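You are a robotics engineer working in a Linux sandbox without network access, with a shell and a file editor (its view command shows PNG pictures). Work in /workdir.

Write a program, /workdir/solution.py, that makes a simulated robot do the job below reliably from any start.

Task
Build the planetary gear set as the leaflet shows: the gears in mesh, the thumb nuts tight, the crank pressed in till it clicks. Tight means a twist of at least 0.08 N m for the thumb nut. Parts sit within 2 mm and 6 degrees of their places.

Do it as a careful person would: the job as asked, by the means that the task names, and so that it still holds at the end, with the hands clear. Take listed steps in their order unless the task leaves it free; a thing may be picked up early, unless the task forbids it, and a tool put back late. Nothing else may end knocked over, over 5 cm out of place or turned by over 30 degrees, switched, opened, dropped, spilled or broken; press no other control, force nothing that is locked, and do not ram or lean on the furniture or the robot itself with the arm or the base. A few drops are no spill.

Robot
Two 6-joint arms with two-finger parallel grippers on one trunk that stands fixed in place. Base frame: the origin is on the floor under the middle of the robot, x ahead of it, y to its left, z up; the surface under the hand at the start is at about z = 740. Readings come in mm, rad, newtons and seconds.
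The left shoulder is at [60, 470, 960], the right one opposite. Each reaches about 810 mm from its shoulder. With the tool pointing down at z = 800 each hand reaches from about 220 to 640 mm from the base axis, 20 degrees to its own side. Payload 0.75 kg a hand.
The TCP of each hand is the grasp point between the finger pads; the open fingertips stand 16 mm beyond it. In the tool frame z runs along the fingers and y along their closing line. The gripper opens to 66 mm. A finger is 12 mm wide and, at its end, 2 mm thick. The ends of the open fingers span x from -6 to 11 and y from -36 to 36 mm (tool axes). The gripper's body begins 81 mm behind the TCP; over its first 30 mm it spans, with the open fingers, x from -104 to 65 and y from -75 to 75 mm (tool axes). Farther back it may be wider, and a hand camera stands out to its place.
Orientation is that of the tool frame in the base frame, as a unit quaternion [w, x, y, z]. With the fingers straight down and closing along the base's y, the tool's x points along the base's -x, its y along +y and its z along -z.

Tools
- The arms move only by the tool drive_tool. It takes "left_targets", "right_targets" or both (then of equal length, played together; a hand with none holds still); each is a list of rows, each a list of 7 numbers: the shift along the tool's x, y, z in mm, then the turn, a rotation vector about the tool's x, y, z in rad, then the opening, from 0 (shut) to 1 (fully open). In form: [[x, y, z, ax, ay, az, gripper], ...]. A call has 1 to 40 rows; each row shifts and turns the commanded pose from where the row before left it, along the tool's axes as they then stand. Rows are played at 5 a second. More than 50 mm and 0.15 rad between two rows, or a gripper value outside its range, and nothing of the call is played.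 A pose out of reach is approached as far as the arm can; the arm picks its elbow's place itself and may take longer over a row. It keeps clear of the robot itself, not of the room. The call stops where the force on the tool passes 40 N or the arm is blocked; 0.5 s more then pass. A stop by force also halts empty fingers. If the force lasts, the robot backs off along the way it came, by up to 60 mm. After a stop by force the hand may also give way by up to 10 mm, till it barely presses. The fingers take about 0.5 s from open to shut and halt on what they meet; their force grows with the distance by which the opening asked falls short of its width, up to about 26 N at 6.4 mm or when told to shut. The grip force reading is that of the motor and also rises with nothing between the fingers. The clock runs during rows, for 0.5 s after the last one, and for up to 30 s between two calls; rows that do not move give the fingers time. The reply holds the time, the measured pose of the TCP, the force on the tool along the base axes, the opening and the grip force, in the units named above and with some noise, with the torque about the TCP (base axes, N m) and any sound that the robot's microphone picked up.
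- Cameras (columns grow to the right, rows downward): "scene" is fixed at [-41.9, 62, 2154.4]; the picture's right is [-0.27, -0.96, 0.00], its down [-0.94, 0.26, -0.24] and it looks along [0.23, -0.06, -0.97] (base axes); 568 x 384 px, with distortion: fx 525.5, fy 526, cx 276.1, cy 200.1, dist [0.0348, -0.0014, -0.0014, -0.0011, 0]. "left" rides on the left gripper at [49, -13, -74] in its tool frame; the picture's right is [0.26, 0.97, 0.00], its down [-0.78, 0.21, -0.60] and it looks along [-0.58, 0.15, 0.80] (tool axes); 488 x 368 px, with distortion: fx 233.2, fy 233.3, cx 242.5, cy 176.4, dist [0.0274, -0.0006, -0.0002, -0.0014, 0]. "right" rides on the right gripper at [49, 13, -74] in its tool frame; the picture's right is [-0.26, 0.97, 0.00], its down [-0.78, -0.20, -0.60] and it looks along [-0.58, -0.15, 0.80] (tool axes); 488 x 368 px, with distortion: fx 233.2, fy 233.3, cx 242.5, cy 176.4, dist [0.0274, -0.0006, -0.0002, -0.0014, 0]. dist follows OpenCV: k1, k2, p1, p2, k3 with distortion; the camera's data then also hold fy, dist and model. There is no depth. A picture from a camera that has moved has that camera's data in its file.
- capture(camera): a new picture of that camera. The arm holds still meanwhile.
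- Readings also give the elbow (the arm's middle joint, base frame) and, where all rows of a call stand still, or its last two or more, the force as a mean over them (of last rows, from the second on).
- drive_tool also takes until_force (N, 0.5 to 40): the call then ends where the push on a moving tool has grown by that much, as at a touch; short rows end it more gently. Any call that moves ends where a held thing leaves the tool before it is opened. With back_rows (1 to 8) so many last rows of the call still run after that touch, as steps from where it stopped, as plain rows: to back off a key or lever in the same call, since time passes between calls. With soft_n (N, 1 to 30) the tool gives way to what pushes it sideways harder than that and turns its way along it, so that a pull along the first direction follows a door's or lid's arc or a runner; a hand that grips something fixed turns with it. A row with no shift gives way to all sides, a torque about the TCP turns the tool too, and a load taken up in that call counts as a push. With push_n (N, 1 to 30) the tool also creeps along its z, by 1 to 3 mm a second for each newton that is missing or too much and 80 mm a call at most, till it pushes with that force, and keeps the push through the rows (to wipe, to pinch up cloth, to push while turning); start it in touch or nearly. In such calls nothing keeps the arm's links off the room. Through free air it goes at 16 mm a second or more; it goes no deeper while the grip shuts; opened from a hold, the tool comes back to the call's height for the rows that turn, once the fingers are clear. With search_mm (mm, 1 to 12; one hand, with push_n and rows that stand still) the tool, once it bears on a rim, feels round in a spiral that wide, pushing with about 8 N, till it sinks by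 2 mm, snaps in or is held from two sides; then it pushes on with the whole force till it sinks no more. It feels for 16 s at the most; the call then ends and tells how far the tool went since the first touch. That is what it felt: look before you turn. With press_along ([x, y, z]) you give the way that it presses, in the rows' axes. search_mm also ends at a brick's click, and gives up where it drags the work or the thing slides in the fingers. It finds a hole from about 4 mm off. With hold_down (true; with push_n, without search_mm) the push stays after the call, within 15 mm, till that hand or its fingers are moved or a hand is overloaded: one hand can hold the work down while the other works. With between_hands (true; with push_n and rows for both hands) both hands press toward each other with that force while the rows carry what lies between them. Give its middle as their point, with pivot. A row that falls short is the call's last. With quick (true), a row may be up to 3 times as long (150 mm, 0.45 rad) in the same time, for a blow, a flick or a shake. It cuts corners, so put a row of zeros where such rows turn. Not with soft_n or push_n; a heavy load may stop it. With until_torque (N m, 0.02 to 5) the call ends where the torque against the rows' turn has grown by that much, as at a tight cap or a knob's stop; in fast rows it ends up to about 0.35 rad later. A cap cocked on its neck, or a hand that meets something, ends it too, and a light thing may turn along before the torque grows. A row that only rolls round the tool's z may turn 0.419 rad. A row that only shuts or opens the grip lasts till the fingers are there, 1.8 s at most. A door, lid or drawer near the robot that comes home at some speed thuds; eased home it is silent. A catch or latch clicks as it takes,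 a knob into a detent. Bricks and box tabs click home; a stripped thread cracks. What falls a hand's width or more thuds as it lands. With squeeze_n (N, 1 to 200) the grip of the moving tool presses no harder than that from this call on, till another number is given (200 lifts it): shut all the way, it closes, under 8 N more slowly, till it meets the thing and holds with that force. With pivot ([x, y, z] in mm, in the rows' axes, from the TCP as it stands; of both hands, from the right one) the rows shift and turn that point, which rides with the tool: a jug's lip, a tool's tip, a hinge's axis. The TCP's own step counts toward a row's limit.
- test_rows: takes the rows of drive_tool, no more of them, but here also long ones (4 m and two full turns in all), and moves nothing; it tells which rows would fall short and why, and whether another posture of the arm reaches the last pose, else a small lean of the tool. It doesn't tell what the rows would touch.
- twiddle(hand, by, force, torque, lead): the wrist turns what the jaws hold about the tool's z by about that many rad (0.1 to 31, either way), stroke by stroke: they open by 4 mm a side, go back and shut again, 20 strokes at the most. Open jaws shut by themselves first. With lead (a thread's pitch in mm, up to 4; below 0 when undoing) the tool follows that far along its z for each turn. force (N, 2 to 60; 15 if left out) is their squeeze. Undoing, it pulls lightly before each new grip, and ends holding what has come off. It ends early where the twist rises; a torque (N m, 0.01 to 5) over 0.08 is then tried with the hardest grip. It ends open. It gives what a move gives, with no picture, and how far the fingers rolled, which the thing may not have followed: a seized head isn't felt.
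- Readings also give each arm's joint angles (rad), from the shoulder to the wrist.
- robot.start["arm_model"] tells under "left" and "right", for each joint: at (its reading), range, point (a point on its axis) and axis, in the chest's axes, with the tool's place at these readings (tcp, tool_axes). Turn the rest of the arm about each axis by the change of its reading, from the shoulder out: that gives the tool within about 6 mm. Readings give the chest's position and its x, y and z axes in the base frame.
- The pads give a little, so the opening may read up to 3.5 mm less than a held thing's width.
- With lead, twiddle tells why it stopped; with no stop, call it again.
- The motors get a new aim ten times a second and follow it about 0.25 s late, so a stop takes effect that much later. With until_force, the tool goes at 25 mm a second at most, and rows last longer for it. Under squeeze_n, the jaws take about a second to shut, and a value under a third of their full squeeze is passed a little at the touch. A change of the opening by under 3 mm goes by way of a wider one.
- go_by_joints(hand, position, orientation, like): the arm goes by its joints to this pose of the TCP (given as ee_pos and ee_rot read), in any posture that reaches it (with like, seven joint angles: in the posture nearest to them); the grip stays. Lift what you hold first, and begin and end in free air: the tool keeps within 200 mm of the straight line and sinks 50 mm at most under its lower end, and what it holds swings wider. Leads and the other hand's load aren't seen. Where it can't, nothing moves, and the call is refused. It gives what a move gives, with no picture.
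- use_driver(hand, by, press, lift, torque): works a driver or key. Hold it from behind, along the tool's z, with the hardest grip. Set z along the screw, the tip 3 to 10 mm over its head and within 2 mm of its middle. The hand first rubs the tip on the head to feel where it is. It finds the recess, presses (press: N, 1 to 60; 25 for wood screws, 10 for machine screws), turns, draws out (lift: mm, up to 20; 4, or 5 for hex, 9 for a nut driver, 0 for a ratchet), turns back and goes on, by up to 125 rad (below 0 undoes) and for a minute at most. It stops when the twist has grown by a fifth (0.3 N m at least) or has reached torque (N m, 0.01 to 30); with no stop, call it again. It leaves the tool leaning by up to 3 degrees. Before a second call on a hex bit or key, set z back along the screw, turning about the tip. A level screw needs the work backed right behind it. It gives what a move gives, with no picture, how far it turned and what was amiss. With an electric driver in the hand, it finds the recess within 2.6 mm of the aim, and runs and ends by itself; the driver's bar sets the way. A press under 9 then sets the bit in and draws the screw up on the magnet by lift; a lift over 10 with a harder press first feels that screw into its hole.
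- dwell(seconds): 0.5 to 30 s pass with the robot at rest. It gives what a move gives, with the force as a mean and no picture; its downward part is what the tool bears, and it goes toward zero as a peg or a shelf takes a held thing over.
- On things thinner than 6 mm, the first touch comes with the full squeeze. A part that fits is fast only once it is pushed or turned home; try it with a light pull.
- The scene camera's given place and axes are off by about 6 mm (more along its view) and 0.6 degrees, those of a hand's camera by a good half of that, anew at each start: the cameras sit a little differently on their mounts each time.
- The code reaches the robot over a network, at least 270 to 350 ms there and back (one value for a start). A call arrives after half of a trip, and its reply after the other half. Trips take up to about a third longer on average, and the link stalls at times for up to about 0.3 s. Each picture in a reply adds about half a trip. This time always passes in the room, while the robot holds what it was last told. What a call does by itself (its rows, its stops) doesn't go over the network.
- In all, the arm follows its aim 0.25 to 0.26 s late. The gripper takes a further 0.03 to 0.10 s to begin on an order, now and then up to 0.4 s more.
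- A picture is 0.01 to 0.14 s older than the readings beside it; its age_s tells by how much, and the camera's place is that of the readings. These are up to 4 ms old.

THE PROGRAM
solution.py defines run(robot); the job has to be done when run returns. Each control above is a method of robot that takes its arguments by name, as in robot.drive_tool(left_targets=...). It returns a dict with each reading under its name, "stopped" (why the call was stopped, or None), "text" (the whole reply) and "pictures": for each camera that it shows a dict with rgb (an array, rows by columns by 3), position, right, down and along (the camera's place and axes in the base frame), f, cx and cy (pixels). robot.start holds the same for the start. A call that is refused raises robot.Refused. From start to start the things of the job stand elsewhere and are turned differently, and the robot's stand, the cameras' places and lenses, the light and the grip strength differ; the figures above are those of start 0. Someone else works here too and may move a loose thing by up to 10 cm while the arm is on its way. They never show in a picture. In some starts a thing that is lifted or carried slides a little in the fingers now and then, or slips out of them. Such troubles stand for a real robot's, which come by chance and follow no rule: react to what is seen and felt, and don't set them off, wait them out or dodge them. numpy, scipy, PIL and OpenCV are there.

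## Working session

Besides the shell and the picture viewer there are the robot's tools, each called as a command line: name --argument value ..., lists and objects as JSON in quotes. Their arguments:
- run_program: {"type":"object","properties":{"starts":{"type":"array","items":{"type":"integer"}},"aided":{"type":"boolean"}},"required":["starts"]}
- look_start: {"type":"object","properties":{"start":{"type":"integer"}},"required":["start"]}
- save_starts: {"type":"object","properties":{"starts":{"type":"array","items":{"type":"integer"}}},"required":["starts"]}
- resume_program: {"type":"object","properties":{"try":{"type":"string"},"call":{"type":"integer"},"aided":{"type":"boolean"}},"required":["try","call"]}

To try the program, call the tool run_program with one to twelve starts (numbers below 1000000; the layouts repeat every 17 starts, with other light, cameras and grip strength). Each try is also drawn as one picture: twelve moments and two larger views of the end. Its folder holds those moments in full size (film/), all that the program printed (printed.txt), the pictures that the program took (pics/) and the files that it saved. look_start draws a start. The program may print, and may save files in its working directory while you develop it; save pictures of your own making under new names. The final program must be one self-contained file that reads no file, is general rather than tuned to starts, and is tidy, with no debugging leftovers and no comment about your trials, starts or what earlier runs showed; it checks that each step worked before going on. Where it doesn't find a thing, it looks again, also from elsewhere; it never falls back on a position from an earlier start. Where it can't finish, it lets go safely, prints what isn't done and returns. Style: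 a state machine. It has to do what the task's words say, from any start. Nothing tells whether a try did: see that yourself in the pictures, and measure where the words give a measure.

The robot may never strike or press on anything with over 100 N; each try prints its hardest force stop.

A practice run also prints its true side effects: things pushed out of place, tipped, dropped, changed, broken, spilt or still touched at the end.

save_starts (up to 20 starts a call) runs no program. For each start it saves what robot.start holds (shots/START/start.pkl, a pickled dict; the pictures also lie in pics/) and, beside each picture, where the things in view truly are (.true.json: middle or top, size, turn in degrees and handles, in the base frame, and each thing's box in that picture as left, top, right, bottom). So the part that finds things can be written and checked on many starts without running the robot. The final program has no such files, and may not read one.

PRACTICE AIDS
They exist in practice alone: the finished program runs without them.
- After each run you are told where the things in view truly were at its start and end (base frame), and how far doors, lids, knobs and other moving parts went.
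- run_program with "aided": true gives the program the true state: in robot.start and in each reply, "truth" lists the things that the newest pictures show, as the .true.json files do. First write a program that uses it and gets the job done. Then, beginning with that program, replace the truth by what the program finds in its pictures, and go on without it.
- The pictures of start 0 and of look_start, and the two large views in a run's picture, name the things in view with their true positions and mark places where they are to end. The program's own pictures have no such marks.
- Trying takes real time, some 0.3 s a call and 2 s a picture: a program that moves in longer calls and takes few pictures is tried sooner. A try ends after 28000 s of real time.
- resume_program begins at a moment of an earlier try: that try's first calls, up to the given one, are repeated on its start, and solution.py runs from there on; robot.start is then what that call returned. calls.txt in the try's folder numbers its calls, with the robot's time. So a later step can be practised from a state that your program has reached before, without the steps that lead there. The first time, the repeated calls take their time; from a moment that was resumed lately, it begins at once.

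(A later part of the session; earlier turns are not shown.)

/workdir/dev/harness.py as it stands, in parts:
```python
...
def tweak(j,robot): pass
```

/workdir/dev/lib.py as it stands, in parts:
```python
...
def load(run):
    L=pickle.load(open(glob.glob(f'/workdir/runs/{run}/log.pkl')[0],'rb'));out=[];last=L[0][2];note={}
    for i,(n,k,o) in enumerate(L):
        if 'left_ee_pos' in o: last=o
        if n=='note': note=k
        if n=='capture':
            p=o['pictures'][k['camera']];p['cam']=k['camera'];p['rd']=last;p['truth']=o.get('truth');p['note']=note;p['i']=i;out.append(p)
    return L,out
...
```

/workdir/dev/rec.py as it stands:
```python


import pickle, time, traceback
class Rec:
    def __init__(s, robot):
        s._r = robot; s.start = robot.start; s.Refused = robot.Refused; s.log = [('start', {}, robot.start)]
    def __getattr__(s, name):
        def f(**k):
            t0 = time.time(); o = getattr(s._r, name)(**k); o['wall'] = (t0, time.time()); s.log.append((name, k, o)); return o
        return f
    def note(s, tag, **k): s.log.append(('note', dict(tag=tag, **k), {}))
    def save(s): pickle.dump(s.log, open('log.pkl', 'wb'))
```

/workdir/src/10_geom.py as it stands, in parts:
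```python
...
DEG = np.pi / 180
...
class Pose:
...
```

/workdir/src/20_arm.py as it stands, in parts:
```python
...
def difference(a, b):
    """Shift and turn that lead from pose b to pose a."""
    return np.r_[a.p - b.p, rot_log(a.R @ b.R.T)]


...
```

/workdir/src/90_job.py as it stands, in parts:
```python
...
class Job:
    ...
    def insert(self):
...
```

```bash
cd /workdir && cat dev/lib.py dev/sim.py dev/mont.py dev/plot.py
```

```text
import os,glob,pickle,sys,time
_d=os.path.dirname(os.path.abspath(__file__))
for _f in sorted(glob.glob(_d+'/../src/*.py')): exec(compile(open(_f).read(),_f,'exec'))
from mont import mont
np.set_printoptions(precision=2,suppress=True,linewidth=200)
def load(run):
    L=pickle.load(open(glob.glob(f'/workdir/runs/{run}/log.pkl')[0],'rb'));out=[];last=L[0][2];note={}
    for i,(n,k,o) in enumerate(L):
        if 'left_ee_pos' in o: last=o
        if n=='note': note=k
        if n=='capture':
            p=o['pictures'][k['camera']];p['cam']=k['camera'];p['rd']=last;p['truth']=o.get('truth');p['note']=note;p['i']=i;out.append(p)
    return L,out
def bgr(p,flip=True,gam=1.):
    im=p['rgb'][...,::-1]
    if gam!=1: im=(255*(im/255.)**gam).astype('u1')
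    return np.ascontiguousarray(im[::-1,::-1] if flip else im)
def show(v,bodies,others=(),size=300,crop=True,gam=.7,label=None,zoom=1.25):
    b=bodies[0];im=bgr(v.picture,False,gam)
    if crop:
        c=v.project(b.middle);hw=max(12,np.abs(v.project(b.pose(b.shape.skin))-c).max()*zoom);k=size/2/hw;W=H=size
    else: k=size/im.shape[1];c=np.array(im.shape[1::-1])/2;W,H=size,int(im.shape[0]*k)
    f=-1 if v.tool is not None or im.shape[1]==488 else 1
    M=np.array([[f*k,0,W/2-f*k*c[0]],[0,f*k,H/2-f*k*c[1]]]);im=cv2.warpAffine(im,M,(W,H),flags=cv2.INTER_CUBIC)
    for b in bodies:
        rows,px,ac=v.outline(b,[x for x in [*bodies,*others] if x is not b])
        for u,r in zip(px,rows): cv2.circle(im,tuple(np.round(M@[*u,1]).astype(int)),1 if crop else 0,(0,255,0) if r[9]>0 else (255,0,255) if r[9]<0 else (255,255,0),-1)
    if label: cv2.putText(im,label,(2,12),0,.4,(0,0,0),3);cv2.putText(im,label,(2,12),0,.4,(0,255,255),1)
    return im
from plot import plot
class Fake:
    def capture(s,camera): return {'pictures':{camera:s.p}}
def restore(run):
    "uncalibrated hands, and views of the run's pictures"
    L,P=load(run);r=Fake();r.start=L[0][2];bench=Bench();H={h:Hand(r,h,bench) for h in SHOULDER};H['left'].other,H['right'].other=H['right'],H['left']
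    V=[]
    for p in P:
        if p['cam']!='scene': h=H[p['cam']];h.arm.take(p['rd']);r.p=p;V.append(h.eye.look())
    return L,H,bench,V
def truths(L,upto=None):
    T={}
    for n,k,o in L[:upto]:
        for t in o.get('truth') or (): T[t['name'],tuple(np.round(np.array(t['centre'])/8).astype(int))]=t
    return list(T.values())
def setcal(hands,err):
    for h,own in zip(hands,err.reshape(2,-1)*Calibration.SPREAD):
        eye=h.eye;eye.arm.offsets,eye.mount=own[:6],eye.stated.turned(rot(own[9:12]),eye.stated.p).moved(own[6:9]);eye.arm.shoulder=eye.arm.nominal@Pose(own[12:15],rot([*own[15:],0]))
"Dry run of the job with a kinematic robot, stored survey pictures and perfect later perception."
import sys; sys.path.insert(0,'dev')
import lib
from lib import *
class Sim:
    Refused=ValueError
    def __init__(s,start): s.start=start;s.t=0;s.pics=0
    def reply(s,h,T):
        q=inverse(Pose(T.p-SHOULDER[h],T.R));a=s.arms[h];q=q-a.lead(q+a.offsets,a.way);T=Pose(SHOULDER[h])@forward(q);j=q*SIGNS[h]
        return {h+'_joint angles':[j[0],j[1],0,*j[2:]],h+'_ee_pos':T.p,h+'_ee_rot':to_quaternion(T.R),h+'_finger_gap':s.gap(h),'stopped':None,'text':'click twist rose','time':s.t}
    def gap(s,h):
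        a=s.arms[h];j=s.job
        return max(a.opening,7 if s.state=='slide_base' else j.plan.width-1 if j.plan and (j.hand.load or s.state=='grasp') else 0) if j.hand or s.state=='slide_base' else a.opening
    def drive_tool(s,**k):
        h='left' if 'left_targets' in k else 'right';rows=np.array(k[h+'_targets']);s.t+=.8+.2*len(rows)
        assert norm(rows[:,:3]).max()<=50 and (norm(rows[:,3:6])<=np.where(norm(rows[:,[0,1,3,4]])==0,.419,.15)).all()
        return s.reply(h,s.arms[h].aim)
    def go_by_joints(s,hand,**k): s.t+=1.5;return s.reply(hand,s.arms[hand].aim)
    def twiddle(s,hand,**k): s.t+=40;return s.reply(hand,s.arms[hand].aim.moved([0,0,-8]))
def prepare(s):
    f=f'/tmp/stock{s}.pkl';L,H,b,V=restore(f'009_start{s}');r=Sim(L[0][2]);j=Job(r);r.arms={h.side:h.arm for h in j.hands};r.job=j
    E={h.side:h.eye for h in j.hands};V=[E[v.picture['cam']].view(dict(v.picture,eye=E[v.picture['cam']])) for v in V]
    K={k.name:k for k in KINDS};b=j.bench
    if not os.path.exists(f):
        j.views=V[:12];rest=V[12:];b.base=Body(BASE,find_base(j.views));look=Hand.look;Hand.look=lambda s,*a:renewed([rest.pop(0)])[0];j.calibrate();j.take_stock();Hand.look=look
        pickle.dump((b.base.pose,b.tray,b.leaflet,[(p.kind.name,p.pose) for p in b.loose],j.tabletop,j.calibration.errors),open(f,'wb'))
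    base,b.tray,b.leaflet,loose,j.tabletop,err=pickle.load(open(f,'rb'));b.base=Body(BASE,base);b.loose=[Part(K[n],p) for n,p in loose];setcal(j.hands,err)
    return j,r,V
if __name__=='__main__':
  J=[(s,*prepare(s)) for s in map(int,sys.argv[1:])]
  for s,j,r,V in J:
    def look(e): r.pics+=1;return e.view(dict(V[0].picture,eye=e,reading=e.arm.reading,gap=e.arm.gap))
    Eye.look=look;lib.locate=lambda view,bench,kind,poses,span,without=None:(1,Part(kind,without.pose));Job.see_load=Job.see_base=Job.is_seated=lambda *a:True;Calibration.add_base=lambda *a:True
    st=j.make_room;out=[];t0=time.time();b0=j.bench.base.pose.p.copy()
    try:
      while st:
        n=r.state=st.__name__;st=st()
        if n=='grasp': out.append('%s:%s%d'%(j.part.kind.name.split()[-1 if j.part.kind in(BEARING,NUT,ROLLER,SLEEVE) else 0][:3],j.hand.side[0],lean_of(j.hand.arm.pose)/DEG+.5)+('' if j.plan.cost<4 else '(%.0f)'%j.plan.cost)+('>' if j.resting_places else ''))
        if n=='slide_base': out.append('slide%s'%(j.bench.base.pose.p-b0)[:2].round())
    except Exception: import traceback;print(traceback.format_exc()[-600:])
    print(s,n,len(j.todo),'t',round(r.t),'pics',r.pics,'cpu',round(time.time()-t0),*out,flush=True)
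import sys,cv2,numpy as np,glob
def mont(ims,out,cols=3,scale=1.0,labels=None,flip=False):
    o=[]
    for i,im in enumerate(ims):
        if flip: im=im[::-1,::-1]
        im=cv2.resize(np.ascontiguousarray(im),None,fx=scale,fy=scale,interpolation=cv2.INTER_CUBIC if scale>1 else cv2.INTER_AREA)
        if labels: cv2.putText(im,str(labels[i]),(3,14),0,0.45,(0,255,255),1)
        o.append(im)
    H=max(i.shape[0] for i in o);W=max(i.shape[1] for i in o)
    o=[cv2.copyMakeBorder(i,0,H-i.shape[0],0,W-i.shape[1],0) for i in o]
    while len(o)%cols:o.append(np.zeros_like(o[0]))
    cv2.imwrite(out,np.vstack([np.hstack(o[i:i+cols]) for i in range(0,len(o),cols)]))
if __name__=='__main__':
    out,cols,scale,flip=sys.argv[1],int(sys.argv[2]),float(sys.argv[3]),int(sys.argv[4])
    fs=sys.argv[5:]
    mont([cv2.imread(f) for f in fs],out,cols,scale,[f.split('/')[-1][:-4] for f in fs],flip)
import cv2,numpy as np
COL=[(0,0,220),(0,150,0),(220,0,0),(0,160,200),(200,0,200),(160,160,0),(0,0,0)]
def plot(Y,title='',W=500,H=260,X=None,dots=False):
    Y=np.array(Y,float);Y=Y[:,None] if Y.ndim==1 else Y;im=np.full((H,W,3),255,'u1');X=np.arange(len(Y)) if X is None else np.array(X,float)
    lo,hi=np.nanmin(Y),np.nanmax(Y)+1e-9;fy=lambda y:int(H-15-(y-lo)/(hi-lo)*(H-35));fx=lambda x:int(40+(x-X.min())/(np.ptp(X)+1e-9)*(W-50))
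    st=10**np.floor(np.log10((hi-lo)/2));st*=5 if (hi-lo)/st>14 else 2 if (hi-lo)/st>8 else 1
    for g in np.arange(np.ceil(lo/st)*st,hi,st): cv2.line(im,(40,fy(g)),(W,fy(g)),(220,220,220));cv2.putText(im,'%g'%round(g,6),(0,fy(g)+3),0,.35,(0,0,0))
    for k in range(Y.shape[1]):
        p=np.array([(fx(x),fy(y)) for x,y in zip(X,Y[:,k]) if y==y])
        if not dots: cv2.polylines(im,[p],False,COL[k%7],1,cv2.LINE_AA)
        for u in p: cv2.circle(im,tuple(u),1+dots,COL[k%7],-1)
    cv2.putText(im,title+'  x %g..%g'%(X.min(),X.max()),(45,12),0,.4,(0,0,0));return im
```

```bash
cd /workdir && cat > dev/build.sh <<'EOF'
#!/bin/bash
# dev build; optional arg: file with a tweak() override
cd /workdir && cat src/*.py dev/rec.py dev/harness.py $1 > solution.py && python -m py_compile solution.py && wc -l solution.py
EOF
chmod +x dev/build.sh && dev/build.sh; (git --version && git init -q . && printf 'runs\nshots\nv\npics\nstart0\n__pycache__\n' > .gitignore && git add -A && git -c user.name=a -c user.email=a@b commit -qm draft) 2>&1 | tail -1; df -h /workdir | tail -1
```

```text
1697 solution.py
bash: line 91: git: command not found
/dev/vda        252G  2.8G   79G   4% /
```

run_program --starts '[0,2,5,7,9,10]' --aided true

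```text
start 0: the program ran to its end; ended at 680 s after 357 calls; force stops 0; side effects: none; picture: runs/010_start0/film.png
truly, at the start (base frame, mm): gear set base middle [459.0, 47.0, 775.0], turned -92.0 degrees; ball bearing middle [404.0, 353.0, 756.0], turned -90.0 degrees; ball bearing middle [404.0, 308.0, 756.0], turned -90.0 degrees; ball bearing middle [404.0, 263.0, 756.0], turned -90.0 degrees; ball bearing middle [404.0, 218.0, 756.0], turned -90.0 degrees; ring gear middle [465.0, -135.0, 747.0], turned -62.0 degrees; planet gear middle [614.0, -241.0, 751.0], turned -119.0 degrees; spacer sleeve middle [568.0, 167.0, 753.0], turned -58.0 degrees; planet gear middle [326.0, -108.0, 751.0], turned -80.0 degrees; spacer sleeve middle [321.0, 135.0, 753.0], turned -133.0 degrees; planet gear middle [373.0, -341.0, 751.0], turned 29.0 degrees; spacer sleeve middle [288.0, 22.0, 753.0], turned -159.0 degrees; guide roller middle [226.0, 308.0, 750.0], turned -117.0 degrees; guide roller middle [289.0, 408.0, 750.0], turned 167.0 degrees; guide roller middle [439.0, 443.0, 750.0], turned 20.0 degrees; sun gear middle [242.0, 227.0, 763.0], turned -119.0 degrees
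truly, at the end (base frame, mm): gear set base middle [386.0, 39.0, 775.0], turned -89.0 degrees; ball bearing middle [371.0, 65.0, 762.0], turned -81.0 degrees; ball bearing middle [372.0, 12.0, 762.0], turned -126.0 degrees; ring gear middle [386.0, 38.0, 763.0], turned -9.0 degrees; planet gear middle [370.0, 65.0, 769.0], turned -74.0 degrees; spacer sleeve middle [568.0, 167.0, 753.0], turned -58.0 degrees; planet gear middle [372.0, 12.0, 769.0], turned -79.0 degrees; spacer sleeve middle [321.0, 135.0, 753.0], turned -133.0 degrees; planet gear middle [417.0, 40.0, 769.0], turned -78.0 degrees; spacer sleeve middle [288.0, 22.0, 753.0], turned -159.0 degrees; guide roller middle [417.0, 97.0, 770.0], turned 178.0 degrees; guide roller middle [420.0, -18.0, 770.0], turned 16.0 degrees; guide roller middle [321.0, 37.0, 770.0], turned 6.0 degrees; sun gear middle [381.0, 43.0, 780.0], turned -111.0 degrees; spider plate middle [266.0, -345.0, 744.0], turned -168.0 degrees; thumb nut middle [565.0, 252.0, 747.0], turned 120.0 degrees

start 2: the program ran to its end; ended at 784 s after 385 calls; force stops 0; side effects: none; picture: runs/010_start2/film.png
truly, at the start (base frame, mm): gear set base middle [534.0, 91.0, 775.0], turned -85.0 degrees; ball bearing middle [504.0, 402.0, 756.0], turned -90.0 degrees; ball bearing middle [504.0, 357.0, 756.0], turned -90.0 degrees; ball bearing middle [504.0, 313.0, 756.0], turned -92.0 degrees; ball bearing middle [504.0, 268.0, 756.0], turned -90.0 degrees; ring gear middle [622.0, -101.0, 747.0], turned -116.0 degrees; planet gear middle [427.0, 269.0, 751.0], turned 20.0 degrees; spacer sleeve middle [669.0, 210.0, 753.0], turned 54.0 degrees; planet gear middle [524.0, -247.0, 751.0], turned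 67.0 degrees; spacer sleeve middle [680.0, 130.0, 753.0], turned -133.0 degrees; planet gear middle [459.0, -52.0, 751.0], turned 25.0 degrees; spacer sleeve middle [551.0, 370.0, 759.0], turned 104.0 degrees; guide roller middle [352.0, 162.0, 750.0], turned -170.0 degrees; guide roller middle [391.0, -20.0, 750.0], turned 7.0 degrees; guide roller middle [398.0, 354.0, 750.0], turned -5.0 degrees; sun gear middle [608.0, 214.0, 763.0], turned 48.0 degrees
truly, at the end (base frame, mm): gear set base middle [394.0, 45.0, 775.0], turned -75.0 degrees; ball bearing middle [394.0, 44.0, 755.0], turned 178.0 degrees; ball bearing middle [373.0, 66.0, 762.0], turned -120.0 degrees; ball bearing middle [386.0, 16.0, 762.0], turned -127.0 degrees; ring gear middle [394.0, 44.0, 763.0], turned -44.0 degrees; planet gear middle [423.0, 53.0, 769.0], turned 0.0 degrees; spacer sleeve middle [669.0, 210.0, 753.0], turned 54.0 degrees; planet gear middle [385.0, 15.0, 769.0], turned 112.0 degrees; spacer sleeve middle [680.0, 130.0, 753.0], turned -133.0 degrees; planet gear middle [373.0, 66.0, 769.0], turned 50.0 degrees; spacer sleeve middle [551.0, 370.0, 759.0], turned 105.0 degrees; guide roller middle [411.0, 109.0, 770.0], turned 141.0 degrees; guide roller middle [331.0, 28.0, 770.0], turned -26.0 degrees; guide roller middle [441.0, -2.0, 770.0], turned -38.0 degrees; sun gear middle [394.0, 44.0, 775.0], turned 31.0 degrees; spider plate middle [436.0, -313.0, 744.0], turned -152.0 degrees
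   dropped thumb nut 0.51
   dropped spacer sleeve 0.58

start 5: the program ran to its end; ended at 729 s after 388 calls; force stops 0; side effects: gs sleeve0 is still touched; picture: runs/010_start5/film.png
truly, at the start (base frame, mm): gear set base middle [435.0, 86.0, 775.0], turned -84.0 degrees; ball bearing middle [404.0, 352.0, 756.0], turned -90.0 degrees; ball bearing middle [404.0, 307.0, 756.0], turned -90.0 degrees; ball bearing middle [404.0, 262.0, 756.0], turned -90.0 degrees; ball bearing middle [404.0, 217.0, 756.0], turned -90.0 degrees; ring gear middle [506.0, -115.0, 747.0], turned 60.0 degrees; planet gear middle [291.0, 208.0, 751.0], turned -98.0 degrees; spacer sleeve middle [323.0, 381.0, 753.0], turned 35.0 degrees; planet gear middle [427.0, -298.0, 751.0], turned 50.0 degrees; spacer sleeve middle [594.0, 280.0, 753.0], turned 100.0 degrees; planet gear middle [277.0, -215.0, 751.0], turned 36.0 degrees; spacer sleeve middle [250.0, 292.0, 753.0], turned -177.0 degrees; guide roller middle [577.0, 177.0, 750.0], turned 116.0 degrees; guide roller middle [218.0, 384.0, 750.0], turned 86.0 degrees; guide roller middle [451.0, 447.0, 750.0], turned 98.0 degrees; sun gear middle [567.0, 51.0, 763.0], turned -140.0 degrees
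truly, at the end (base frame, mm): gear set base middle [393.0, 38.0, 775.0], turned -85.0 degrees; ball bearing middle [393.0, 39.0, 755.0], turned -56.0 degrees; ball bearing middle [423.0, 41.0, 762.0], turned -102.0 degrees; ball bearing middle [376.0, 63.0, 762.0], turned -117.0 degrees; ball bearing middle [380.0, 11.0, 762.0], turned -125.0 degrees; ring gear middle [393.0, 39.0, 763.0], turned 93.0 degrees; planet gear middle [375.0, 63.0, 769.0], turned -117.0 degrees; spacer sleeve middle [102.0, 40.0, 955.0], turned -70.0 degrees; planet gear middle [381.0, 11.0, 769.0], turned 85.0 degrees; spacer sleeve middle [594.0, 280.0, 753.0], turned 100.0 degrees; planet gear middle [423.0, 40.0, 769.0], turned -45.0 degrees; spacer sleeve middle [250.0, 292.0, 753.0], turned -177.0 degrees; guide roller middle [430.0, -15.0, 770.0], turned 91.0 degrees; guide roller middle [421.0, 98.0, 770.0], turned 138.0 degrees; guide roller middle [328.0, 33.0, 770.0], turned 45.0 degrees; sun gear middle [393.0, 39.0, 775.0], turned 148.0 degrees
m.follow(arm.line(arm.pose, over, 40) + arm.line(over, mouth, 60), gentle=True)
    ~~~~~~~~~~^^^^^^^^^^^^^^^^^^^^^^^^^^^^^^^^^^^^^^^^^^^^^^^^^^^^^^^^^^^^^^^^^^^^^^^
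  File "solution.py", line 254, in follow
    self.play([(path[0], 0.8 * steps[0][1], steps[0][2])] * gentle + steps)
    ~~~~~~~~~^^^^^^^^^^^^^^^^^^^^^^^^^^^^^^^^^^^^^^^^^^^^^^^^^^^^^^^^^^^^^^
  File "solution.py", line 239, in play
    raise Interrupted(self.reply["stopped"] or "out of reach")
<run_path>.Interrupted: out of reach

start 7: the program ran to its end; ended at 734 s after 384 calls; force stops 0; side effects: none; picture: runs/010_start7/film.png
truly, at the start (base frame, mm): gear set base middle [424.0, 100.0, 775.0], turned -90.0 degrees; ball bearing middle [377.0, 399.0, 756.0], turned -90.0 degrees; ball bearing middle [377.0, 354.0, 756.0], turned -90.0 degrees; ball bearing middle [376.0, 309.0, 756.0], turned -90.0 degrees; ball bearing middle [376.0, 264.0, 756.0], turned -90.0 degrees; ring gear middle [552.0, -96.0, 747.0], turned 4.0 degrees; planet gear middle [350.0, -71.0, 751.0], turned -171.0 degrees; spacer sleeve middle [577.0, 225.0, 753.0], turned 78.0 degrees; planet gear middle [398.0, -170.0, 751.0], turned 70.0 degrees; spacer sleeve middle [550.0, 310.0, 753.0], turned 49.0 degrees; planet gear middle [334.0, -208.0, 751.0], turned 90.0 degrees; spacer sleeve middle [421.0, 345.0, 759.0], turned 134.0 degrees; guide roller middle [538.0, 159.0, 750.0], turned 73.0 degrees; guide roller middle [478.0, 462.0, 750.0], turned -152.0 degrees; guide roller middle [225.0, 408.0, 750.0], turned 89.0 degrees; sun gear middle [549.0, 358.0, 763.0], turned 124.0 degrees
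truly, at the end (base frame, mm): gear set base middle [380.0, 55.0, 775.0], turned -92.0 degrees; ball bearing middle [380.0, 55.0, 755.0], turned -79.0 degrees; ball bearing middle [409.0, 54.0, 762.0], turned -118.0 degrees; ball bearing middle [364.0, 29.0, 762.0], turned -143.0 degrees; ball bearing middle [365.0, 81.0, 762.0], turned -85.0 degrees; ring gear middle [379.0, 55.0, 763.0], turned 32.0 degrees; planet gear middle [365.0, 82.0, 769.0], turned -103.0 degrees; spacer sleeve middle [577.0, 225.0, 753.0], turned 78.0 degrees; planet gear middle [363.0, 29.0, 769.0], turned 96.0 degrees; spacer sleeve middle [550.0, 310.0, 753.0], turned 49.0 degrees; planet gear middle [410.0, 54.0, 769.0], turned -180.0 degrees; spacer sleeve middle [421.0, 345.0, 759.0], turned 134.0 degrees; guide roller middle [411.0, -3.0, 770.0], turned 36.0 degrees; guide roller middle [250.0, 136.0, 752.0], turned 27.0 degrees; guide roller middle [414.0, 111.0, 770.0], turned 159.0 degrees; sun gear middle [380.0, 54.0, 775.0], turned 71.0 degrees

start 9: the program ran to its end; ended at 637 s after 321 calls; force stops 0; side effects: none; picture: runs/010_start9/film.png
truly, at the start (base frame, mm): gear set base middle [421.0, -80.0, 775.0], turned -92.0 degrees; ball bearing middle [405.0, 252.0, 756.0], turned -91.0 degrees; ball bearing middle [404.0, 207.0, 756.0], turned -90.0 degrees; ball bearing middle [404.0, 162.0, 756.0], turned -90.0 degrees; ball bearing middle [404.0, 117.0, 756.0], turned -90.0 degrees; ring gear middle [484.0, -293.0, 747.0], turned -132.0 degrees; planet gear middle [334.0, -210.0, 751.0], turned -80.0 degrees; spacer sleeve middle [599.0, 12.0, 753.0], turned -22.0 degrees; planet gear middle [567.0, -475.0, 751.0], turned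 -102.0 degrees; spacer sleeve middle [347.0, 42.0, 753.0], turned -9.0 degrees; planet gear middle [322.0, -332.0, 751.0], turned -60.0 degrees; spacer sleeve middle [263.0, 162.0, 753.0], turned -154.0 degrees; guide roller middle [257.0, -92.0, 750.0], turned -52.0 degrees; guide roller middle [520.0, 308.0, 750.0], turned 126.0 degrees; guide roller middle [278.0, 53.0, 750.0], turned 143.0 degrees; sun gear middle [594.0, 228.0, 763.0], turned 5.0 degrees
truly, at the end (base frame, mm): gear set base middle [390.0, -49.0, 775.0], turned -89.0 degrees; ball bearing middle [390.0, -49.0, 755.0], turned -45.0 degrees; ball bearing middle [374.0, -23.0, 762.0], turned -101.0 degrees; ring gear middle [390.0, -49.0, 763.0], turned -129.0 degrees; planet gear middle [375.0, -24.0, 769.0], turned -39.0 degrees; spacer sleeve middle [599.0, 12.0, 753.0], turned -22.0 degrees; planet gear middle [421.0, -48.0, 769.0], turned -20.0 degrees; planet gear middle [374.0, -75.0, 769.0], turned -13.0 degrees; guide roller middle [325.0, -50.0, 770.0], turned -51.0 degrees; guide roller middle [421.0, 9.0, 770.0], turned 86.0 degrees; guide roller middle [424.0, -105.0, 770.0], turned 175.0 degrees; sun gear middle [386.0, -53.0, 780.0], turned -44.0 degrees; spider plate middle [570.0, -132.0, 744.0], turned -78.0 degrees; thumb nut middle [300.0, 239.0, 747.0], turned -80.0 degrees; thumb nut middle [287.0, 294.0, 747.0], turned 44.0 degrees; crank middle [354.0, 280.0, 750.0], turned -33.0 degrees

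start 10: the program ran to its end; ended at 676 s after 351 calls; force stops 0; side effects: none; picture: runs/010_start10/film.png
truly, at the start (base frame, mm): gear set base middle [488.0, 24.0, 775.0], turned 97.0 degrees; ball bearing middle [383.0, 301.0, 756.0], turned -89.0 degrees; ball bearing middle [383.0, 256.0, 756.0], turned -89.0 degrees; ball bearing middle [384.0, 211.0, 756.0], turned -89.0 degrees; ball bearing middle [384.0, 166.0, 756.0], turned -89.0 degrees; ring gear middle [512.0, -157.0, 747.0], turned 114.0 degrees; planet gear middle [273.0, -358.0, 751.0], turned -134.0 degrees; spacer sleeve middle [327.0, 85.0, 753.0], turned 139.0 degrees; planet gear middle [260.0, -99.0, 751.0], turned 4.0 degrees; spacer sleeve middle [561.0, 151.0, 753.0], turned -106.0 degrees; planet gear middle [423.0, -354.0, 751.0], turned 107.0 degrees; spacer sleeve middle [334.0, -57.0, 753.0], turned 167.0 degrees; guide roller middle [285.0, 320.0, 750.0], turned -159.0 degrees; guide roller middle [404.0, 363.0, 750.0], turned 34.0 degrees; guide roller middle [482.0, 398.0, 750.0], turned 172.0 degrees; sun gear middle [265.0, 202.0, 763.0], turned 169.0 degrees
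truly, at the end (base frame, mm): gear set base middle [390.0, 36.0, 775.0], turned 94.0 degrees; ball bearing middle [390.0, 36.0, 755.0], turned 3.0 degrees; ball bearing middle [407.0, 11.0, 762.0], turned -119.0 degrees; ball bearing middle [403.0, 63.0, 762.0], turned -91.0 degrees; ring gear middle [390.0, 36.0, 763.0], turned 57.0 degrees; planet gear middle [407.0, 11.0, 769.0], turned 115.0 degrees; spacer sleeve middle [297.0, 115.0, 753.0], turned 142.0 degrees; planet gear middle [403.0, 63.0, 769.0], turned 58.0 degrees; spacer sleeve middle [561.0, 151.0, 753.0], turned -106.0 degrees; planet gear middle [360.0, 34.0, 769.0], turned 134.0 degrees; spacer sleeve middle [334.0, -57.0, 753.0], turned 167.0 degrees; guide roller middle [456.0, 41.0, 770.0], turned 79.0 degrees; guide roller middle [361.0, -23.0, 770.0], turned 15.0 degrees; guide roller middle [354.0, 90.0, 770.0], turned 123.0 degrees; sun gear middle [397.0, 37.0, 775.0], turned 86.0 degrees; spider plate middle [552.0, -358.0, 744.0], turned -119.0 degrees
```

```bash
cd /workdir && cat > dev/an.py <<'EOF'
"summary of a run's log: python dev/an.py 010_start0 [from_state_index]"
import sys; sys.path.insert(0,'dev')
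from lib import *
def P_(x): return Pose(x[1],x[2])
def states(L):
    out=[];cur=None;t=0
    for i,(n,k,o) in enumerate(L):
        if n=='note' and k['tag']=='enter': cur=dict(name=k['state'],i0=i,t0=t,calls=[],pics=[])
        elif n=='note' and k['tag']=='state': cur.update(k,i1=i,t1=t);out.append(cur)
        elif cur is not None and n!='note':
            t=o.get('time',t);(cur['pics'] if n=='capture' else cur['calls']).append(i)
    return out
def callno(L,i): return sum(n not in('note','start') for n,k,o in L[:i+1])
SH={'ball bearing':'bea','ring gear':'rin','guide roller':'rol','planet gear':'pla','sun gear':'sun','spacer sleeve':'sle','spider plate':'spi','thumb nut':'nut','crank':'cra'}
if __name__=='__main__':
  for run in sys.argv[1:]:
    L,P=load(run);S=states(L);print('==',run)
    line=''
    for n,s in enumerate(S):
        j=s['job'];nm=s['name'];h=j['hand'];last=L[s['calls'][-1]][2] if s['calls'] else {}
        x=''
        if nm in('choose','plan_clearing','slide_base','survey'):
            print(line);line='#%d t%d c%d '%(n,s['t0'],callno(L,s['i0']))+(SH[j['part'][1]]+' ' if j['part'] and nm!='slide_base' else '')
        if nm=='approach': x='%s %.2f'%(h[0],j['seen'][0])
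        if nm=='grasp': x='g%.1f'%last[h+'_finger_gap']
        if nm=='sight':
            e,lo,fi=j['load_fits'];d=difference(P_(lo[1]),P_(e));x='q%.2f/%.2f d%s %s b%.2f'%(lo[2],fi[2],d[:3].round(1),(d[3:]/DEG).round(1),j['base_fit'][2])
        if nm in('insert','screw'): x='w%d h%.1f'%(j['wiggles'],j.get('reached',0))
        if s['t1']-s['t0']>.3 or x: line+='%s(%.0f%s) '%(nm[:5],s['t1']-s['t0'],' '+x if x else '')
        elif nm not in('choose','make_room'): line+=nm+' '
    print(line)
EOF
OMP_NUM_THREADS=1 python dev/an.py 010_start0 010_start5; ls -la runs/010_start0
```

```text
== 010_start0

#0 t0 c0 surve(60) calib(61) take_stock 
#4 t120 c60 slide(62) 
#6 t182 c78 bea appro(11 l 0.80) grasp(7 g20.9) carry(5) sight(0 q0.77/0.74 d[ 0.7 -1.  -0.4] [-6.4 -1.  -0.8] b0.85) inser(10 w0 h18.4) relea(2) inspe(3) 
#14 t220 c97 bea appro(3 l 0.81) grasp(8 g20.9) carry(5) sight(0 q0.73/0.63 d[ 0.8 -0.4  0. ] [-4.1 -3.8 -0.3] b0.85) inser(16 w0 h18.1) relea(2) inspe(3) 
#22 t256 c121 bea appro(4 l 0.80) grasp(6 g20.9) carry(6) sight(0 q0.74/0.76 d[ 0.5 -0.2 -0.3] [-2.5 -1.2  0.2] b0.85) inser(16 w0 h18.7) relea(2) inspe(3) 
#30 t293 c143 bea appro(5 l 0.89) grasp(5 g20.4) carry(6) sight(0 q0.84/0.80 d[1.7 0.2 0.4] [-0.8 -5.5 -0.3] b0.75) inser(13 w0 h15.8) relea(1) inspe(3) 
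#38 t325 c163 rin appro(13 r 0.63) grasp(7 g8.4) carry(6) sight(0 q0.53/0.54 d[0.1 0.3 0. ] [-0.3  0.3  0.1] b0.62) inser(24 w3 h18.7) relea(2) inspe(3) 
#46 t379 c190 rol appro(12 l 0.84) grasp(9 g25.4) carry(7) sight(0 q0.73/0.72 d[0.  0.4 2.2] [ 1.2 -1.8  0.4] b0.65) inser(16 w3 h39.2) relea(2) inspe(2) 
#54 t426 c212 rol appro(6 l 0.83) grasp(7 g25.4) carry(9) sight(0 q0.57/0.56 d[ 0.   0.4 -2.4] [-0.3 -0.1  1.8] b0.93) inser(18 w1 h19.1) relea(2) inspe(3) 
#62 t471 c236 rol appro(6 l 0.69) grasp(6 g25.4) carry(6) sight(0 q0.64/0.61 d[ 0.2 -0.8  1. ] [-2.9 -0.2  0.1] b0.51) inser(15 w0 h18.5) relea(2) inspe(3) 
#70 t507 c258 pla appro(11 r 0.78) grasp(7 g26.4) carry(7) sight(0 q0.67/0.73 d[-0.8 -0.6 -2.1] [-1.7  1.6 -0.1] b0.42) inser(14 w0 h19.5) relea(2) inspe(3) 
#78 t550 c282 pla appro(4 r 0.87) grasp(8 g26.4) carry(5) sight(0 q0.78/0.77 d[-0.7 -0.8  0.3] [ 0.2 -0.7  3.2] b0.51) inser(14 w0 h18.7) relea(1) inspe(3) 
#86 t586 c306 pla appro(4 r 0.84) grasp(12 g26.9) carry(8) sight(0 q0.44/0.39 d[-0.4 -1.8  1.7] [-5.2  2.6  1.5] b0.33) inser(9 w0 h18.4) relea(2) inspe(3) 
#94 t624 c328 sun appro(11 l 0.65) grasp(9 g17.0) carry(6) sight(0 q0.54/0.55 d[-1.6 -0.7  1.6] [-1.6  0.9 -0.3] b0.17) inser(24 w3 h21.3) relea(2) inspe(2) 
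#102 t678 c357 sle plan_relay 
== 010_start5

#0 t0 c0 surve(59) calib(60) take_stock 
#4 t119 c60 slide(62) 
#6 t181 c77 bea appro(11 l 0.75) grasp(9 g20.9) carry(5) sight(0 q0.58/0.58 d[ 0.6 -0.5 -1.2] [-0.8  0.5  0.3] b0.76) inser(7 w0 h18.4) relea(2) inspe(3) 
#14 t217 c96 bea appro(3 l 0.75) grasp(9 g20.9) carry(5) sight(0 q0.69/0.60 d[ 0.5 -0.4 -0.6] [-5.6 -3.1  0.1] b0.84) inser(11 w0 h17.1) relea(2) inspe(3) 
#22 t250 c117 bea appro(4 l 0.71) grasp(11 g20.9) carry(6) sight(0 q0.70/0.65 d[ 1.2 -1.6 -1. ] [-8.3 -3.9 -0.2] b0.74) inser(17 w0 h17.7) relea(1) inspe(3) 
#30 t292 c144 bea appro(5 l 0.87) grasp(6 g20.3) carry(6) sight(0 q0.79/0.74 d[ 1.3  0.4 -1.2] [ 1.1 -7.8  0. ] b0.67) inser(13 w0 h14.8) relea(1) inspe(3) 
#38 t326 c165 rin appro(12 r 0.75) grasp(7 g8.6) carry(5) sight(0 q0.66/0.68 d[ 0.3 -0.4  0.4] [-0.4 -0.1  0.2] b0.84) inser(16 w1 h18.4) relea(2) inspe(3) 
#46 t371 c190 rol appro(11 l 0.79) grasp(8 g25.6) carry(7) sight(0 q0.66/0.64 d[-1.2  1.4  1.2] [0.2 1.6 0.6] b0.77) inser(9 w0 h19.5) relea(1) inspe(3) 
#54 t412 c211 rol appro(5 l 0.74) grasp(8 g25.7) carry(5) sight(0 q0.62/0.64 d[ 0.5 -0.4  0.4] [-0.4 -0.   0.1] b0.91) inser(15 w0 h18.7) relea(2) inspe(3) 
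#62 t449 c235 rol appro(5 l 0.80) grasp(13 g25.9) carry(6) sight(0 q0.81/0.78 d[ 0.6 -0.   1.7] [ 0.4 -2.   1. ] b0.69) inser(24 w3 h20.6) relea(2) inspe(3) 
#70 t502 c267 pla appro(5 l 0.00) look_(3) 
#73 t510 c271 pla appro(4 l 0.71) grasp(9 g26.5) carry(6) sight(0 q0.72/0.65 d[-0.4  0.5  2.4] [ 0.5 -1.6 -0.1] b0.64) inser(15 w0 h19.6) relea(2) inspe(3) 
#81 t548 c296 pla appro(10 r 0.89) grasp(12 g26.8) carry(6) sight(0 q0.78/0.78 d[-0.7 -1.1  0.8] [-2.4  1.1  0.1] b0.69) inser(11 w0 h18.3) relea(2) inspe(3) 
#89 t593 c323 pla appro(5 r 0.85) grasp(10 g26.5) carry(8) sight(0 q0.79/0.79 d[-0.3 -0.2  0.6] [-0.3  0.3  0.5] b0.40) inser(11 w0 h18.5) relea(2) inspe(3) 
#97 t632 c346 sun appro(12 l 0.65) grasp(9 g16.6) carry(6) sight(0 q0.48/0.49 d[0.1 0.6 0.7] [ 0.8 -0.1  2.5] b0.14) inser(32 w4 h14.6) relea(2) inspe(3) 
#105 t695 c378 sle appro(8 l 0.68) grasp(7 g11.9) carry(11) sight(0 q0.56/0.57 d[-0.4 -0.2  0.3] [ 0.4 -0.4  1. ] b0.20) inser(7 w0 h14.6) 
total 46316
drwxr-xr-x  4 agent agent     4096 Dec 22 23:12 .
drwxr-xr-x 44 agent agent     4096 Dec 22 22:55 ..
-rw-r--r--  1 agent agent     7837 Jan  1  1970 calls.txt
drwxr-xr-x  2 agent agent     4096 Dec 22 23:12 film
-rw-r--r--  1 agent agent  1216878 Jan  1  1970 film.png
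-rw-r--r--  1 agent agent 46092849 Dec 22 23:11 log.pkl
drwxr-xr-x  2 agent agent     4096 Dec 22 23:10 pics
-rw-r--r--  1 agent agent        0 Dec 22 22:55 printed.txt
-rw-r--r--  1 agent agent    82695 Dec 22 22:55 solution.py
```

View /workdir/runs/010_start0/film.png

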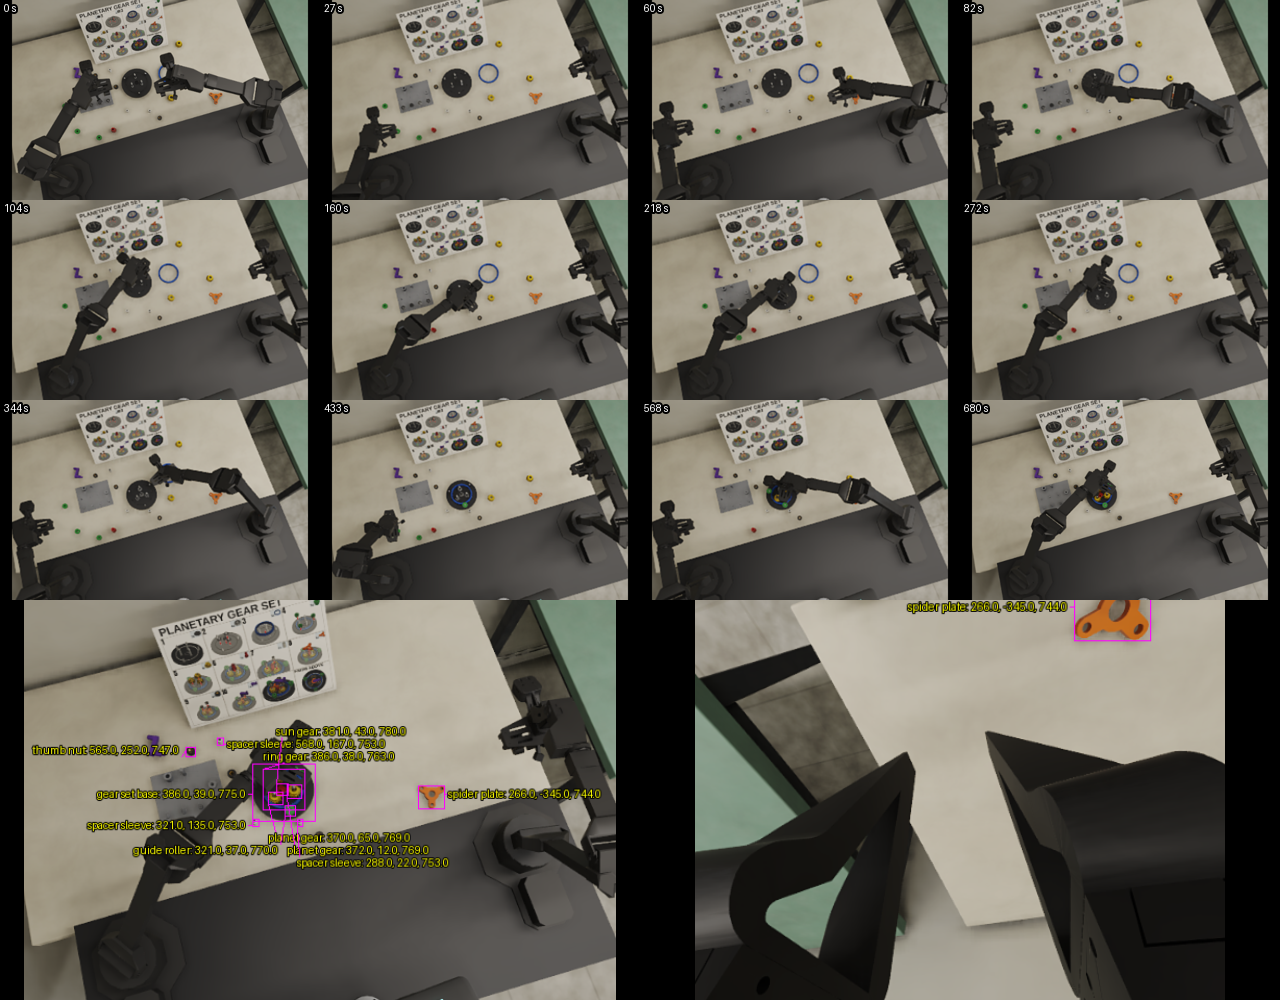

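```bash
cd /workdir && cat > /tmp/a.py <<'EOF'
import sys; sys.path.insert(0,'dev')
from an import *
L,P=load('010_start0');S=states(L)
for s in S:
    if s['name'] in('sight','inspect'): R=s['base'][2];print(s['name'],s['base'][1],'%.1e'%np.abs(R@R.T-np.eye(3)).max())
EOF
OMP_NUM_THREADS=1 python /tmp/a.py;  OMP_NUM_THREADS=1 python dev/an.py 010_start2 010_start7 010_start9 010_start10 | sed 's/relea([0-9]*) //; s/inspe([0-9]*) //; s/carry([0-9]*) //'
```

```text
sight [392.52  43.51 740.04] 3.2e-11
inspect [392.55  43.58 739.98] 9.6e-11
sight [392.74  43.28 740.21] 2.9e-10
inspect [393.25  42.84 739.46] 8.7e-10
sight [392.57  43.26 740.52] 2.6e-09
inspect [392.79  43.36 740.26] 7.8e-09
sight [392.85  43.56 740.25] 2.3e-08
inspect [391.63  45.07 738.69] 7.0e-08
sight [391.81  44.31 740.4 ] 2.1e-07
inspect [391.55  44.18 739.78] 6.3e-07
sight [392.56  44.32 739.57] 1.9e-06
inspect [392.2   44.41 739.78] 5.7e-06
sight [391.86  44.06 740.78] 1.7e-05
inspect [391.85  44.02 740.9 ] 5.1e-05
sight [392.1   44.12 741.23] 1.5e-04
inspect [391.59  44.94 739.17] 4.6e-04
sight [391.94  44.18 740.65] 1.4e-03
inspect [391.54  44.05 740.7 ] 4.1e-03
sight [392.08  43.84 742.38] 1.2e-02
inspect [391.12  43.87 740.38] 3.7e-02
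sight [392.17  43.68 741.78] 1.1e-01
inspect [390.84  43.92 742.39] 2.9e-01
sight [393.13  45.23 741.15] 6.3e-01
inspect [394.27  44.48 740.96] 9.2e-01
== 010_start2

#0 t0 c0 surve(60) calib(60) take_stock 
#4 t120 c60 pla plan_clearing appro(42 r 0.89) grasp(6 g26.7) set_d(6) 
#10 t176 c73 rol plan_clearing appro(3 r 0.84) grasp(8 g25.3) set_d(6) 
#16 t197 c86 nut plan_clearing appro(3 r 1.00) grasp(11 g22.3) set_d(6) 
#22 t221 c102 slide(52) 
#24 t272 c127 bea appro(11 l 0.87) grasp(12 g20.4) sight(0 q0.90/0.88 d[ 1.2 -1.1  0.4] [-1.7 -0.4 -0.3] b0.92) inser(8 w0 h18.6) 
#32 t314 c149 bea appro(4 l 0.87) grasp(8 g20.4) sight(0 q0.73/0.72 d[-0.4  0.3 -0.1] [3.3 5.5 0.2] b0.90) inser(17 w2 h19.0) 
#40 t352 c169 bea appro(4 l 0.87) grasp(6 g20.7) sight(0 q0.93/0.94 d[ 0.4 -0.4 -0.6] [-2.3 -0.7 -0.2] b0.95) inser(11 w0 h19.1) 
#48 t383 c186 bea appro(6 l 0.92) grasp(8 g20.4) sight(0 q0.93/0.93 d[-0.1 -0.7  0.2] [-4.   2.2 -0.3] b0.69) inser(5 w0 h15.6) 
#56 t414 c202 rin appro(12 r 0.01) look_(4) 
#59 t430 c208 rin appro(4 r 0.65) grasp(8 g8.7) sight(0 q0.58/0.59 d[-0.2 -1.6  0.1] [-0.5  0.4 -0. ] b0.75) inser(11 w0 h18.9) 
#67 t464 c229 rol appro(12 l 0.81) grasp(7 g25.5) sight(0 q0.84/0.85 d[0.  0.9 1. ] [ 0.6 -0.3 -0.8] b0.60) inser(19 w3 h20.3) 
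#75 t512 c251 rol appro(12 r 0.86) grasp(7 g25.8) sight(0 q0.74/0.81 d[-0.7 -0.2  1.1] [-0.2  1.6  0.1] b0.70) inser(18 w3 h20.0) 
#83 t558 c272 rol appro(11 l 0.85) grasp(10 g25.5) sight(0 q0.68/0.69 d[ 0.3 -0.2  0.2] [-0.5  0.2  0.1] b0.96) inser(16 w1 h19.2) 
#91 t605 c299 pla appro(4 l 0.86) grasp(7 g26.4) sight(0 q0.77/0.76 d[-0.8  0.8  1.4] [ 0.  -1.4 -0.5] b0.67) inser(17 w1 h19.0) 
#99 t643 c321 pla appro(12 r 0.89) grasp(6 g26.7) sight(0 q0.82/0.83 d[-0.6 -1.3  0.2] [-0.4  0.2  0.1] b0.59) inser(12 w1 h19.0) 
#107 t684 c340 pla appro(4 r 0.88) grasp(6 g26.2) sight(0 q0.80/0.80 d[-0.4 -0.6  1.1] [-0.5  0.2 -0. ] b0.34) inser(19 w2 h18.6) 
#115 t724 c360 sun appro(12 l 0.82) grasp(5 g16.7) sight(0 q0.68/0.70 d[0.2 0.5 1.5] [ 0.2 -1.1  0. ] b0.14) inser(31 w5 h12.2) 
#123 t783 c385 sle plan_relay 
== 010_start7

#0 t0 c0 surve(60) calib(61) take_stock 
#4 t121 c60 slide(53) 
#6 t174 c77 bea appro(11 l 0.82) grasp(12 g20.7) sight(0 q0.81/0.78 d[ 0.3 -0.3  0.3] [-2.   0.  -0.2] b0.86) inser(10 w0 h18.3) 
#14 t217 c101 bea appro(4 l 0.84) grasp(6 g20.7) sight(0 q0.85/0.86 d[ 0.6 -0.6 -0.4] [-2.5 -1.4  0.3] b0.86) inser(16 w0 h18.4) 
#22 t253 c123 bea appro(4 l 0.84) grasp(6 g20.4) sight(0 q0.86/0.81 d[ 0.   0.1 -0. ] [-1.9 -0.4  0.2] b0.85) inser(12 w0 h18.8) 
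#30 t286 c141 bea appro(5 l 0.89) grasp(5 g20.4) sight(0 q0.93/0.88 d[0.1 0.  0.4] [-1.2 -2.2 -0.3] b0.74) inser(13 w0 h15.8) 
#38 t320 c161 rin appro(13 r 0.63) grasp(13 g8.7) sight(0 q0.53/0.52 d[0.3 0.2 0.7] [-0.5  0.3  0.3] b0.60) inser(20 w3 h20.4) 
#46 t375 c190 rol appro(12 l 0.85) grasp(9 g25.8) sight(0 q0.84/0.83 d[-0.4  0.6  1.4] [ 2.1 -0.7  0.2] b0.63) inser(17 w3 h41.0) 
#54 t424 c213 rol appro(5 l 0.85) grasp(13 g25.7) sight(0 q0.64/0.63 d[-0.1  0.2  0.7] [-0.4  0.8  0.1] b0.96) inser(16 w0 h18.7) 
#62 t466 c241 rol appro(6 l 0.74) grasp(14 g25.3) sight(0 q0.84/0.85 d[0.9 0.9 0.5] [ 0.8 -1.8 -0.4] b0.84) inser(28 w4 h20.1) 
#70 t523 c274 pla appro(7 l 0.76) grasp(12 g26.2) sight(0 q0.73/0.71 d[-0.8  0.1  1.9] [-0.2 -0.4 -0.1] b0.52) inser(17 w1 h19.4) 
#78 t570 c300 pla appro(11 r 0.74) grasp(8 g26.9) sight(0 q0.64/0.59 d[-1.1 -1.3  1.9] [-2.4  1.6 -0.5] b0.44) inser(17 w1 h19.8) 
#86 t617 c325 pla appro(5 r 0.67) grasp(10 g26.7) sight(0 q0.77/0.77 d[-0.8 -0.9  1.4] [-0.3  0.3 -0.7] b0.42) inser(28 w3 h17.9) 
#94 t672 c354 sun appro(12 l 0.88) grasp(13 g16.7) sight(0 q0.50/0.53 d[-0.9 -0.5  1.3] [-1.   0.8  0.7] b0.10) inser(27 w4 h12.5) 
#102 t733 c384 sle plan_relay 
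== 010_start9

#0 t0 c0 surve(60) calib(62) take_stock 
#4 t121 c60 slide(59) 
#6 t180 c77 bea appro(4 l 0.98) grasp(8 g20.9) sight(0 q0.84/0.82 d[ 0.6 -0.6  1.6] [-1.  -0.4 -0.3] b0.91) inser(8 w0 h18.7) 
#14 t211 c94 bea appro(4 l 0.87) grasp(5 g20.3) sight(0 q0.91/0.92 d[ 0.7 -0.7  0.9] [-1.  -1.8  0.2] b0.81) inser(16 w0 h19.7) 
#22 t245 c114 bea appro(5 l 0.87) grasp(8 g20.9) sight(0 q0.86/0.86 d[ 0.5 -0.4 -0.5] [-0.5  0.   0.2] b0.85) inser(12 w1 h18.3) 
#30 t283 c132 bea appro(5 l 0.99) grasp(12 g20.3) sight(0 q0.58/0.57 d[-0.8  1.1  0.8] [-2.2  2.   0.1] b0.68) inser(16 w1 h16.7) 
#38 t327 c159 rin appro(12 r 0.74) grasp(6 g8.6) sight(0 q0.46/0.46 d[-0.3  0.   1.7] [-1.  -0.  -0.2] b0.75) inser(8 w0 h18.4) 
#46 t364 c177 rol appro(11 l 0.91) grasp(8 g25.7) sight(0 q0.74/0.74 d[ 0.5 -0.2  0.5] [ 0.5 -1.6  1. ] b0.64) inser(8 w0 h19.7) 
#54 t401 c195 rol appro(12 r 0.84) grasp(13 g25.6) sight(0 q0.73/0.78 d[-0.9 -1.   1.1] [-1.4  1.3  0.1] b0.82) inser(11 w1 h19.8) 
#62 t446 c219 rol appro(3 r 0.75) grasp(5 g25.7) sight(0 q0.79/0.79 d[-0.  -0.3  1.6] [0.  0.1 0.3] b0.74) inser(8 w0 h18.2) 
#70 t473 c233 pla appro(6 r 0.85) grasp(5 g26.3) sight(0 q0.79/0.76 d[-1.9 -3.4  2.7] [-8.5  4.1 -2.9] b0.61) inser(9 w0 h18.6) 
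#78 t504 c248 pla appro(4 r 0.88) grasp(5 g26.6) sight(0 q0.76/0.78 d[0.5 1.  1.7] [-0.  -0.3 -0.4] b0.47) inser(11 w0 h18.0) 
#86 t534 c265 pla appro(4 r 0.85) grasp(11 g26.8) sight(0 q0.81/0.80 d[-0.5 -0.6  1.1] [ 0.2 -1.1 -0.3] b0.23) inser(15 w0 h19.1) 
#94 t575 c291 sun appro(12 l 0.82) grasp(11 g16.7) sight(0 q0.76/0.77 d[-0.5 -0.9  1.2] [-0.8  0.2 -0.5] b0.13) inser(27 w3 h22.7) 
#102 t636 c321 sle plan_relay 
== 010_start10

#0 t0 c0 surve(59) calib(61) take_stock 
#4 t119 c60 sle plan_clearing appro(19 l 0.95) grasp(8 g11.2) set_d(6) 
#10 t155 c73 slide(38) 
#12 t193 c93 bea appro(12 l 0.89) grasp(6 g20.5) sight(0 q0.97/0.96 d[ 0.4 -0.5  0. ] [-2.4 -0.5 -0.2] b0.82) inser(15 w0 h17.9) 
#20 t235 c116 bea appro(4 l 0.91) grasp(6 g20.9) sight(0 q0.94/0.92 d[ 0.1 -0.   0. ] [-2.5 -0.5 -0.3] b0.90) inser(8 w0 h18.4) 
#28 t263 c131 bea appro(4 l 0.89) grasp(7 g20.5) sight(0 q0.96/0.95 d[ 0.2  0.2 -0.3] [-1.  -1.  -0.3] b0.88) inser(10 w0 h16.8) 
#36 t293 c149 bea appro(5 l 0.98) grasp(12 g21.1) sight(0 q0.99/0.99 d[-0.4 -0.2 -0.2] [ 3.  -0.8  0.2] b0.80) inser(10 w1 h15.4) 
#44 t332 c171 rin appro(12 r 0.70) grasp(11 g8.7) sight(0 q0.50/0.51 d[-0.1  0.1  0.5] [-0.3  0.1  0.1] b0.73) inser(5 w0 h16.8) 
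#52 t370 c192 rol appro(10 l 0.85) grasp(6 g26.0) sight(0 q0.74/0.76 d[ 1.1 -0.4  1.5] [ 1.1 -2.7 -2.5] b0.58) inser(22 w4 h20.0) 
#60 t419 c214 rol appro(4 l 0.84) grasp(6 g25.8) sight(0 q0.77/0.79 d[0.2 0.3 0.5] [ 0.4 -1.  -0.2] b0.49) inser(11 w0 h18.6) 
#68 t451 c233 rol appro(5 l 0.87) grasp(13 g25.6) sight(0 q0.73/0.76 d[-0.2 -0.1  0.4] [-0.6  0.7  1.9] b0.49) inser(15 w1 h18.9) 
#76 t497 c260 pla appro(5 l 0.82) grasp(7 g26.2) sight(0 q0.73/0.72 d[-1.4  1.   0.7] [ 0.4  0.3 -0. ] b0.59) inser(12 w1 h18.7) 
#84 t531 c277 pla appro(10 r 0.84) grasp(5 g26.8) sight(0 q0.75/0.76 d[-0.6 -0.8  1.3] [ 0.2 -0.5 -0.3] b0.74) inser(8 w0 h18.4) 
#92 t566 c294 pla appro(5 r 0.88) grasp(9 g26.4) sight(0 q0.77/0.77 d[-0.4  0.6  1.1] [4.6 2.1 1.9] b0.26) inser(27 w3 h20.9) 
#100 t620 c323 sun appro(11 l 0.81) grasp(8 g16.5) sight(0 q0.71/0.73 d[ 0.3 -0.1  0.6] [-0.4 -0.5  0. ] b0.14) inser(26 w3 h27.7) 
#108 t675 c351 sle plan_relay 
```

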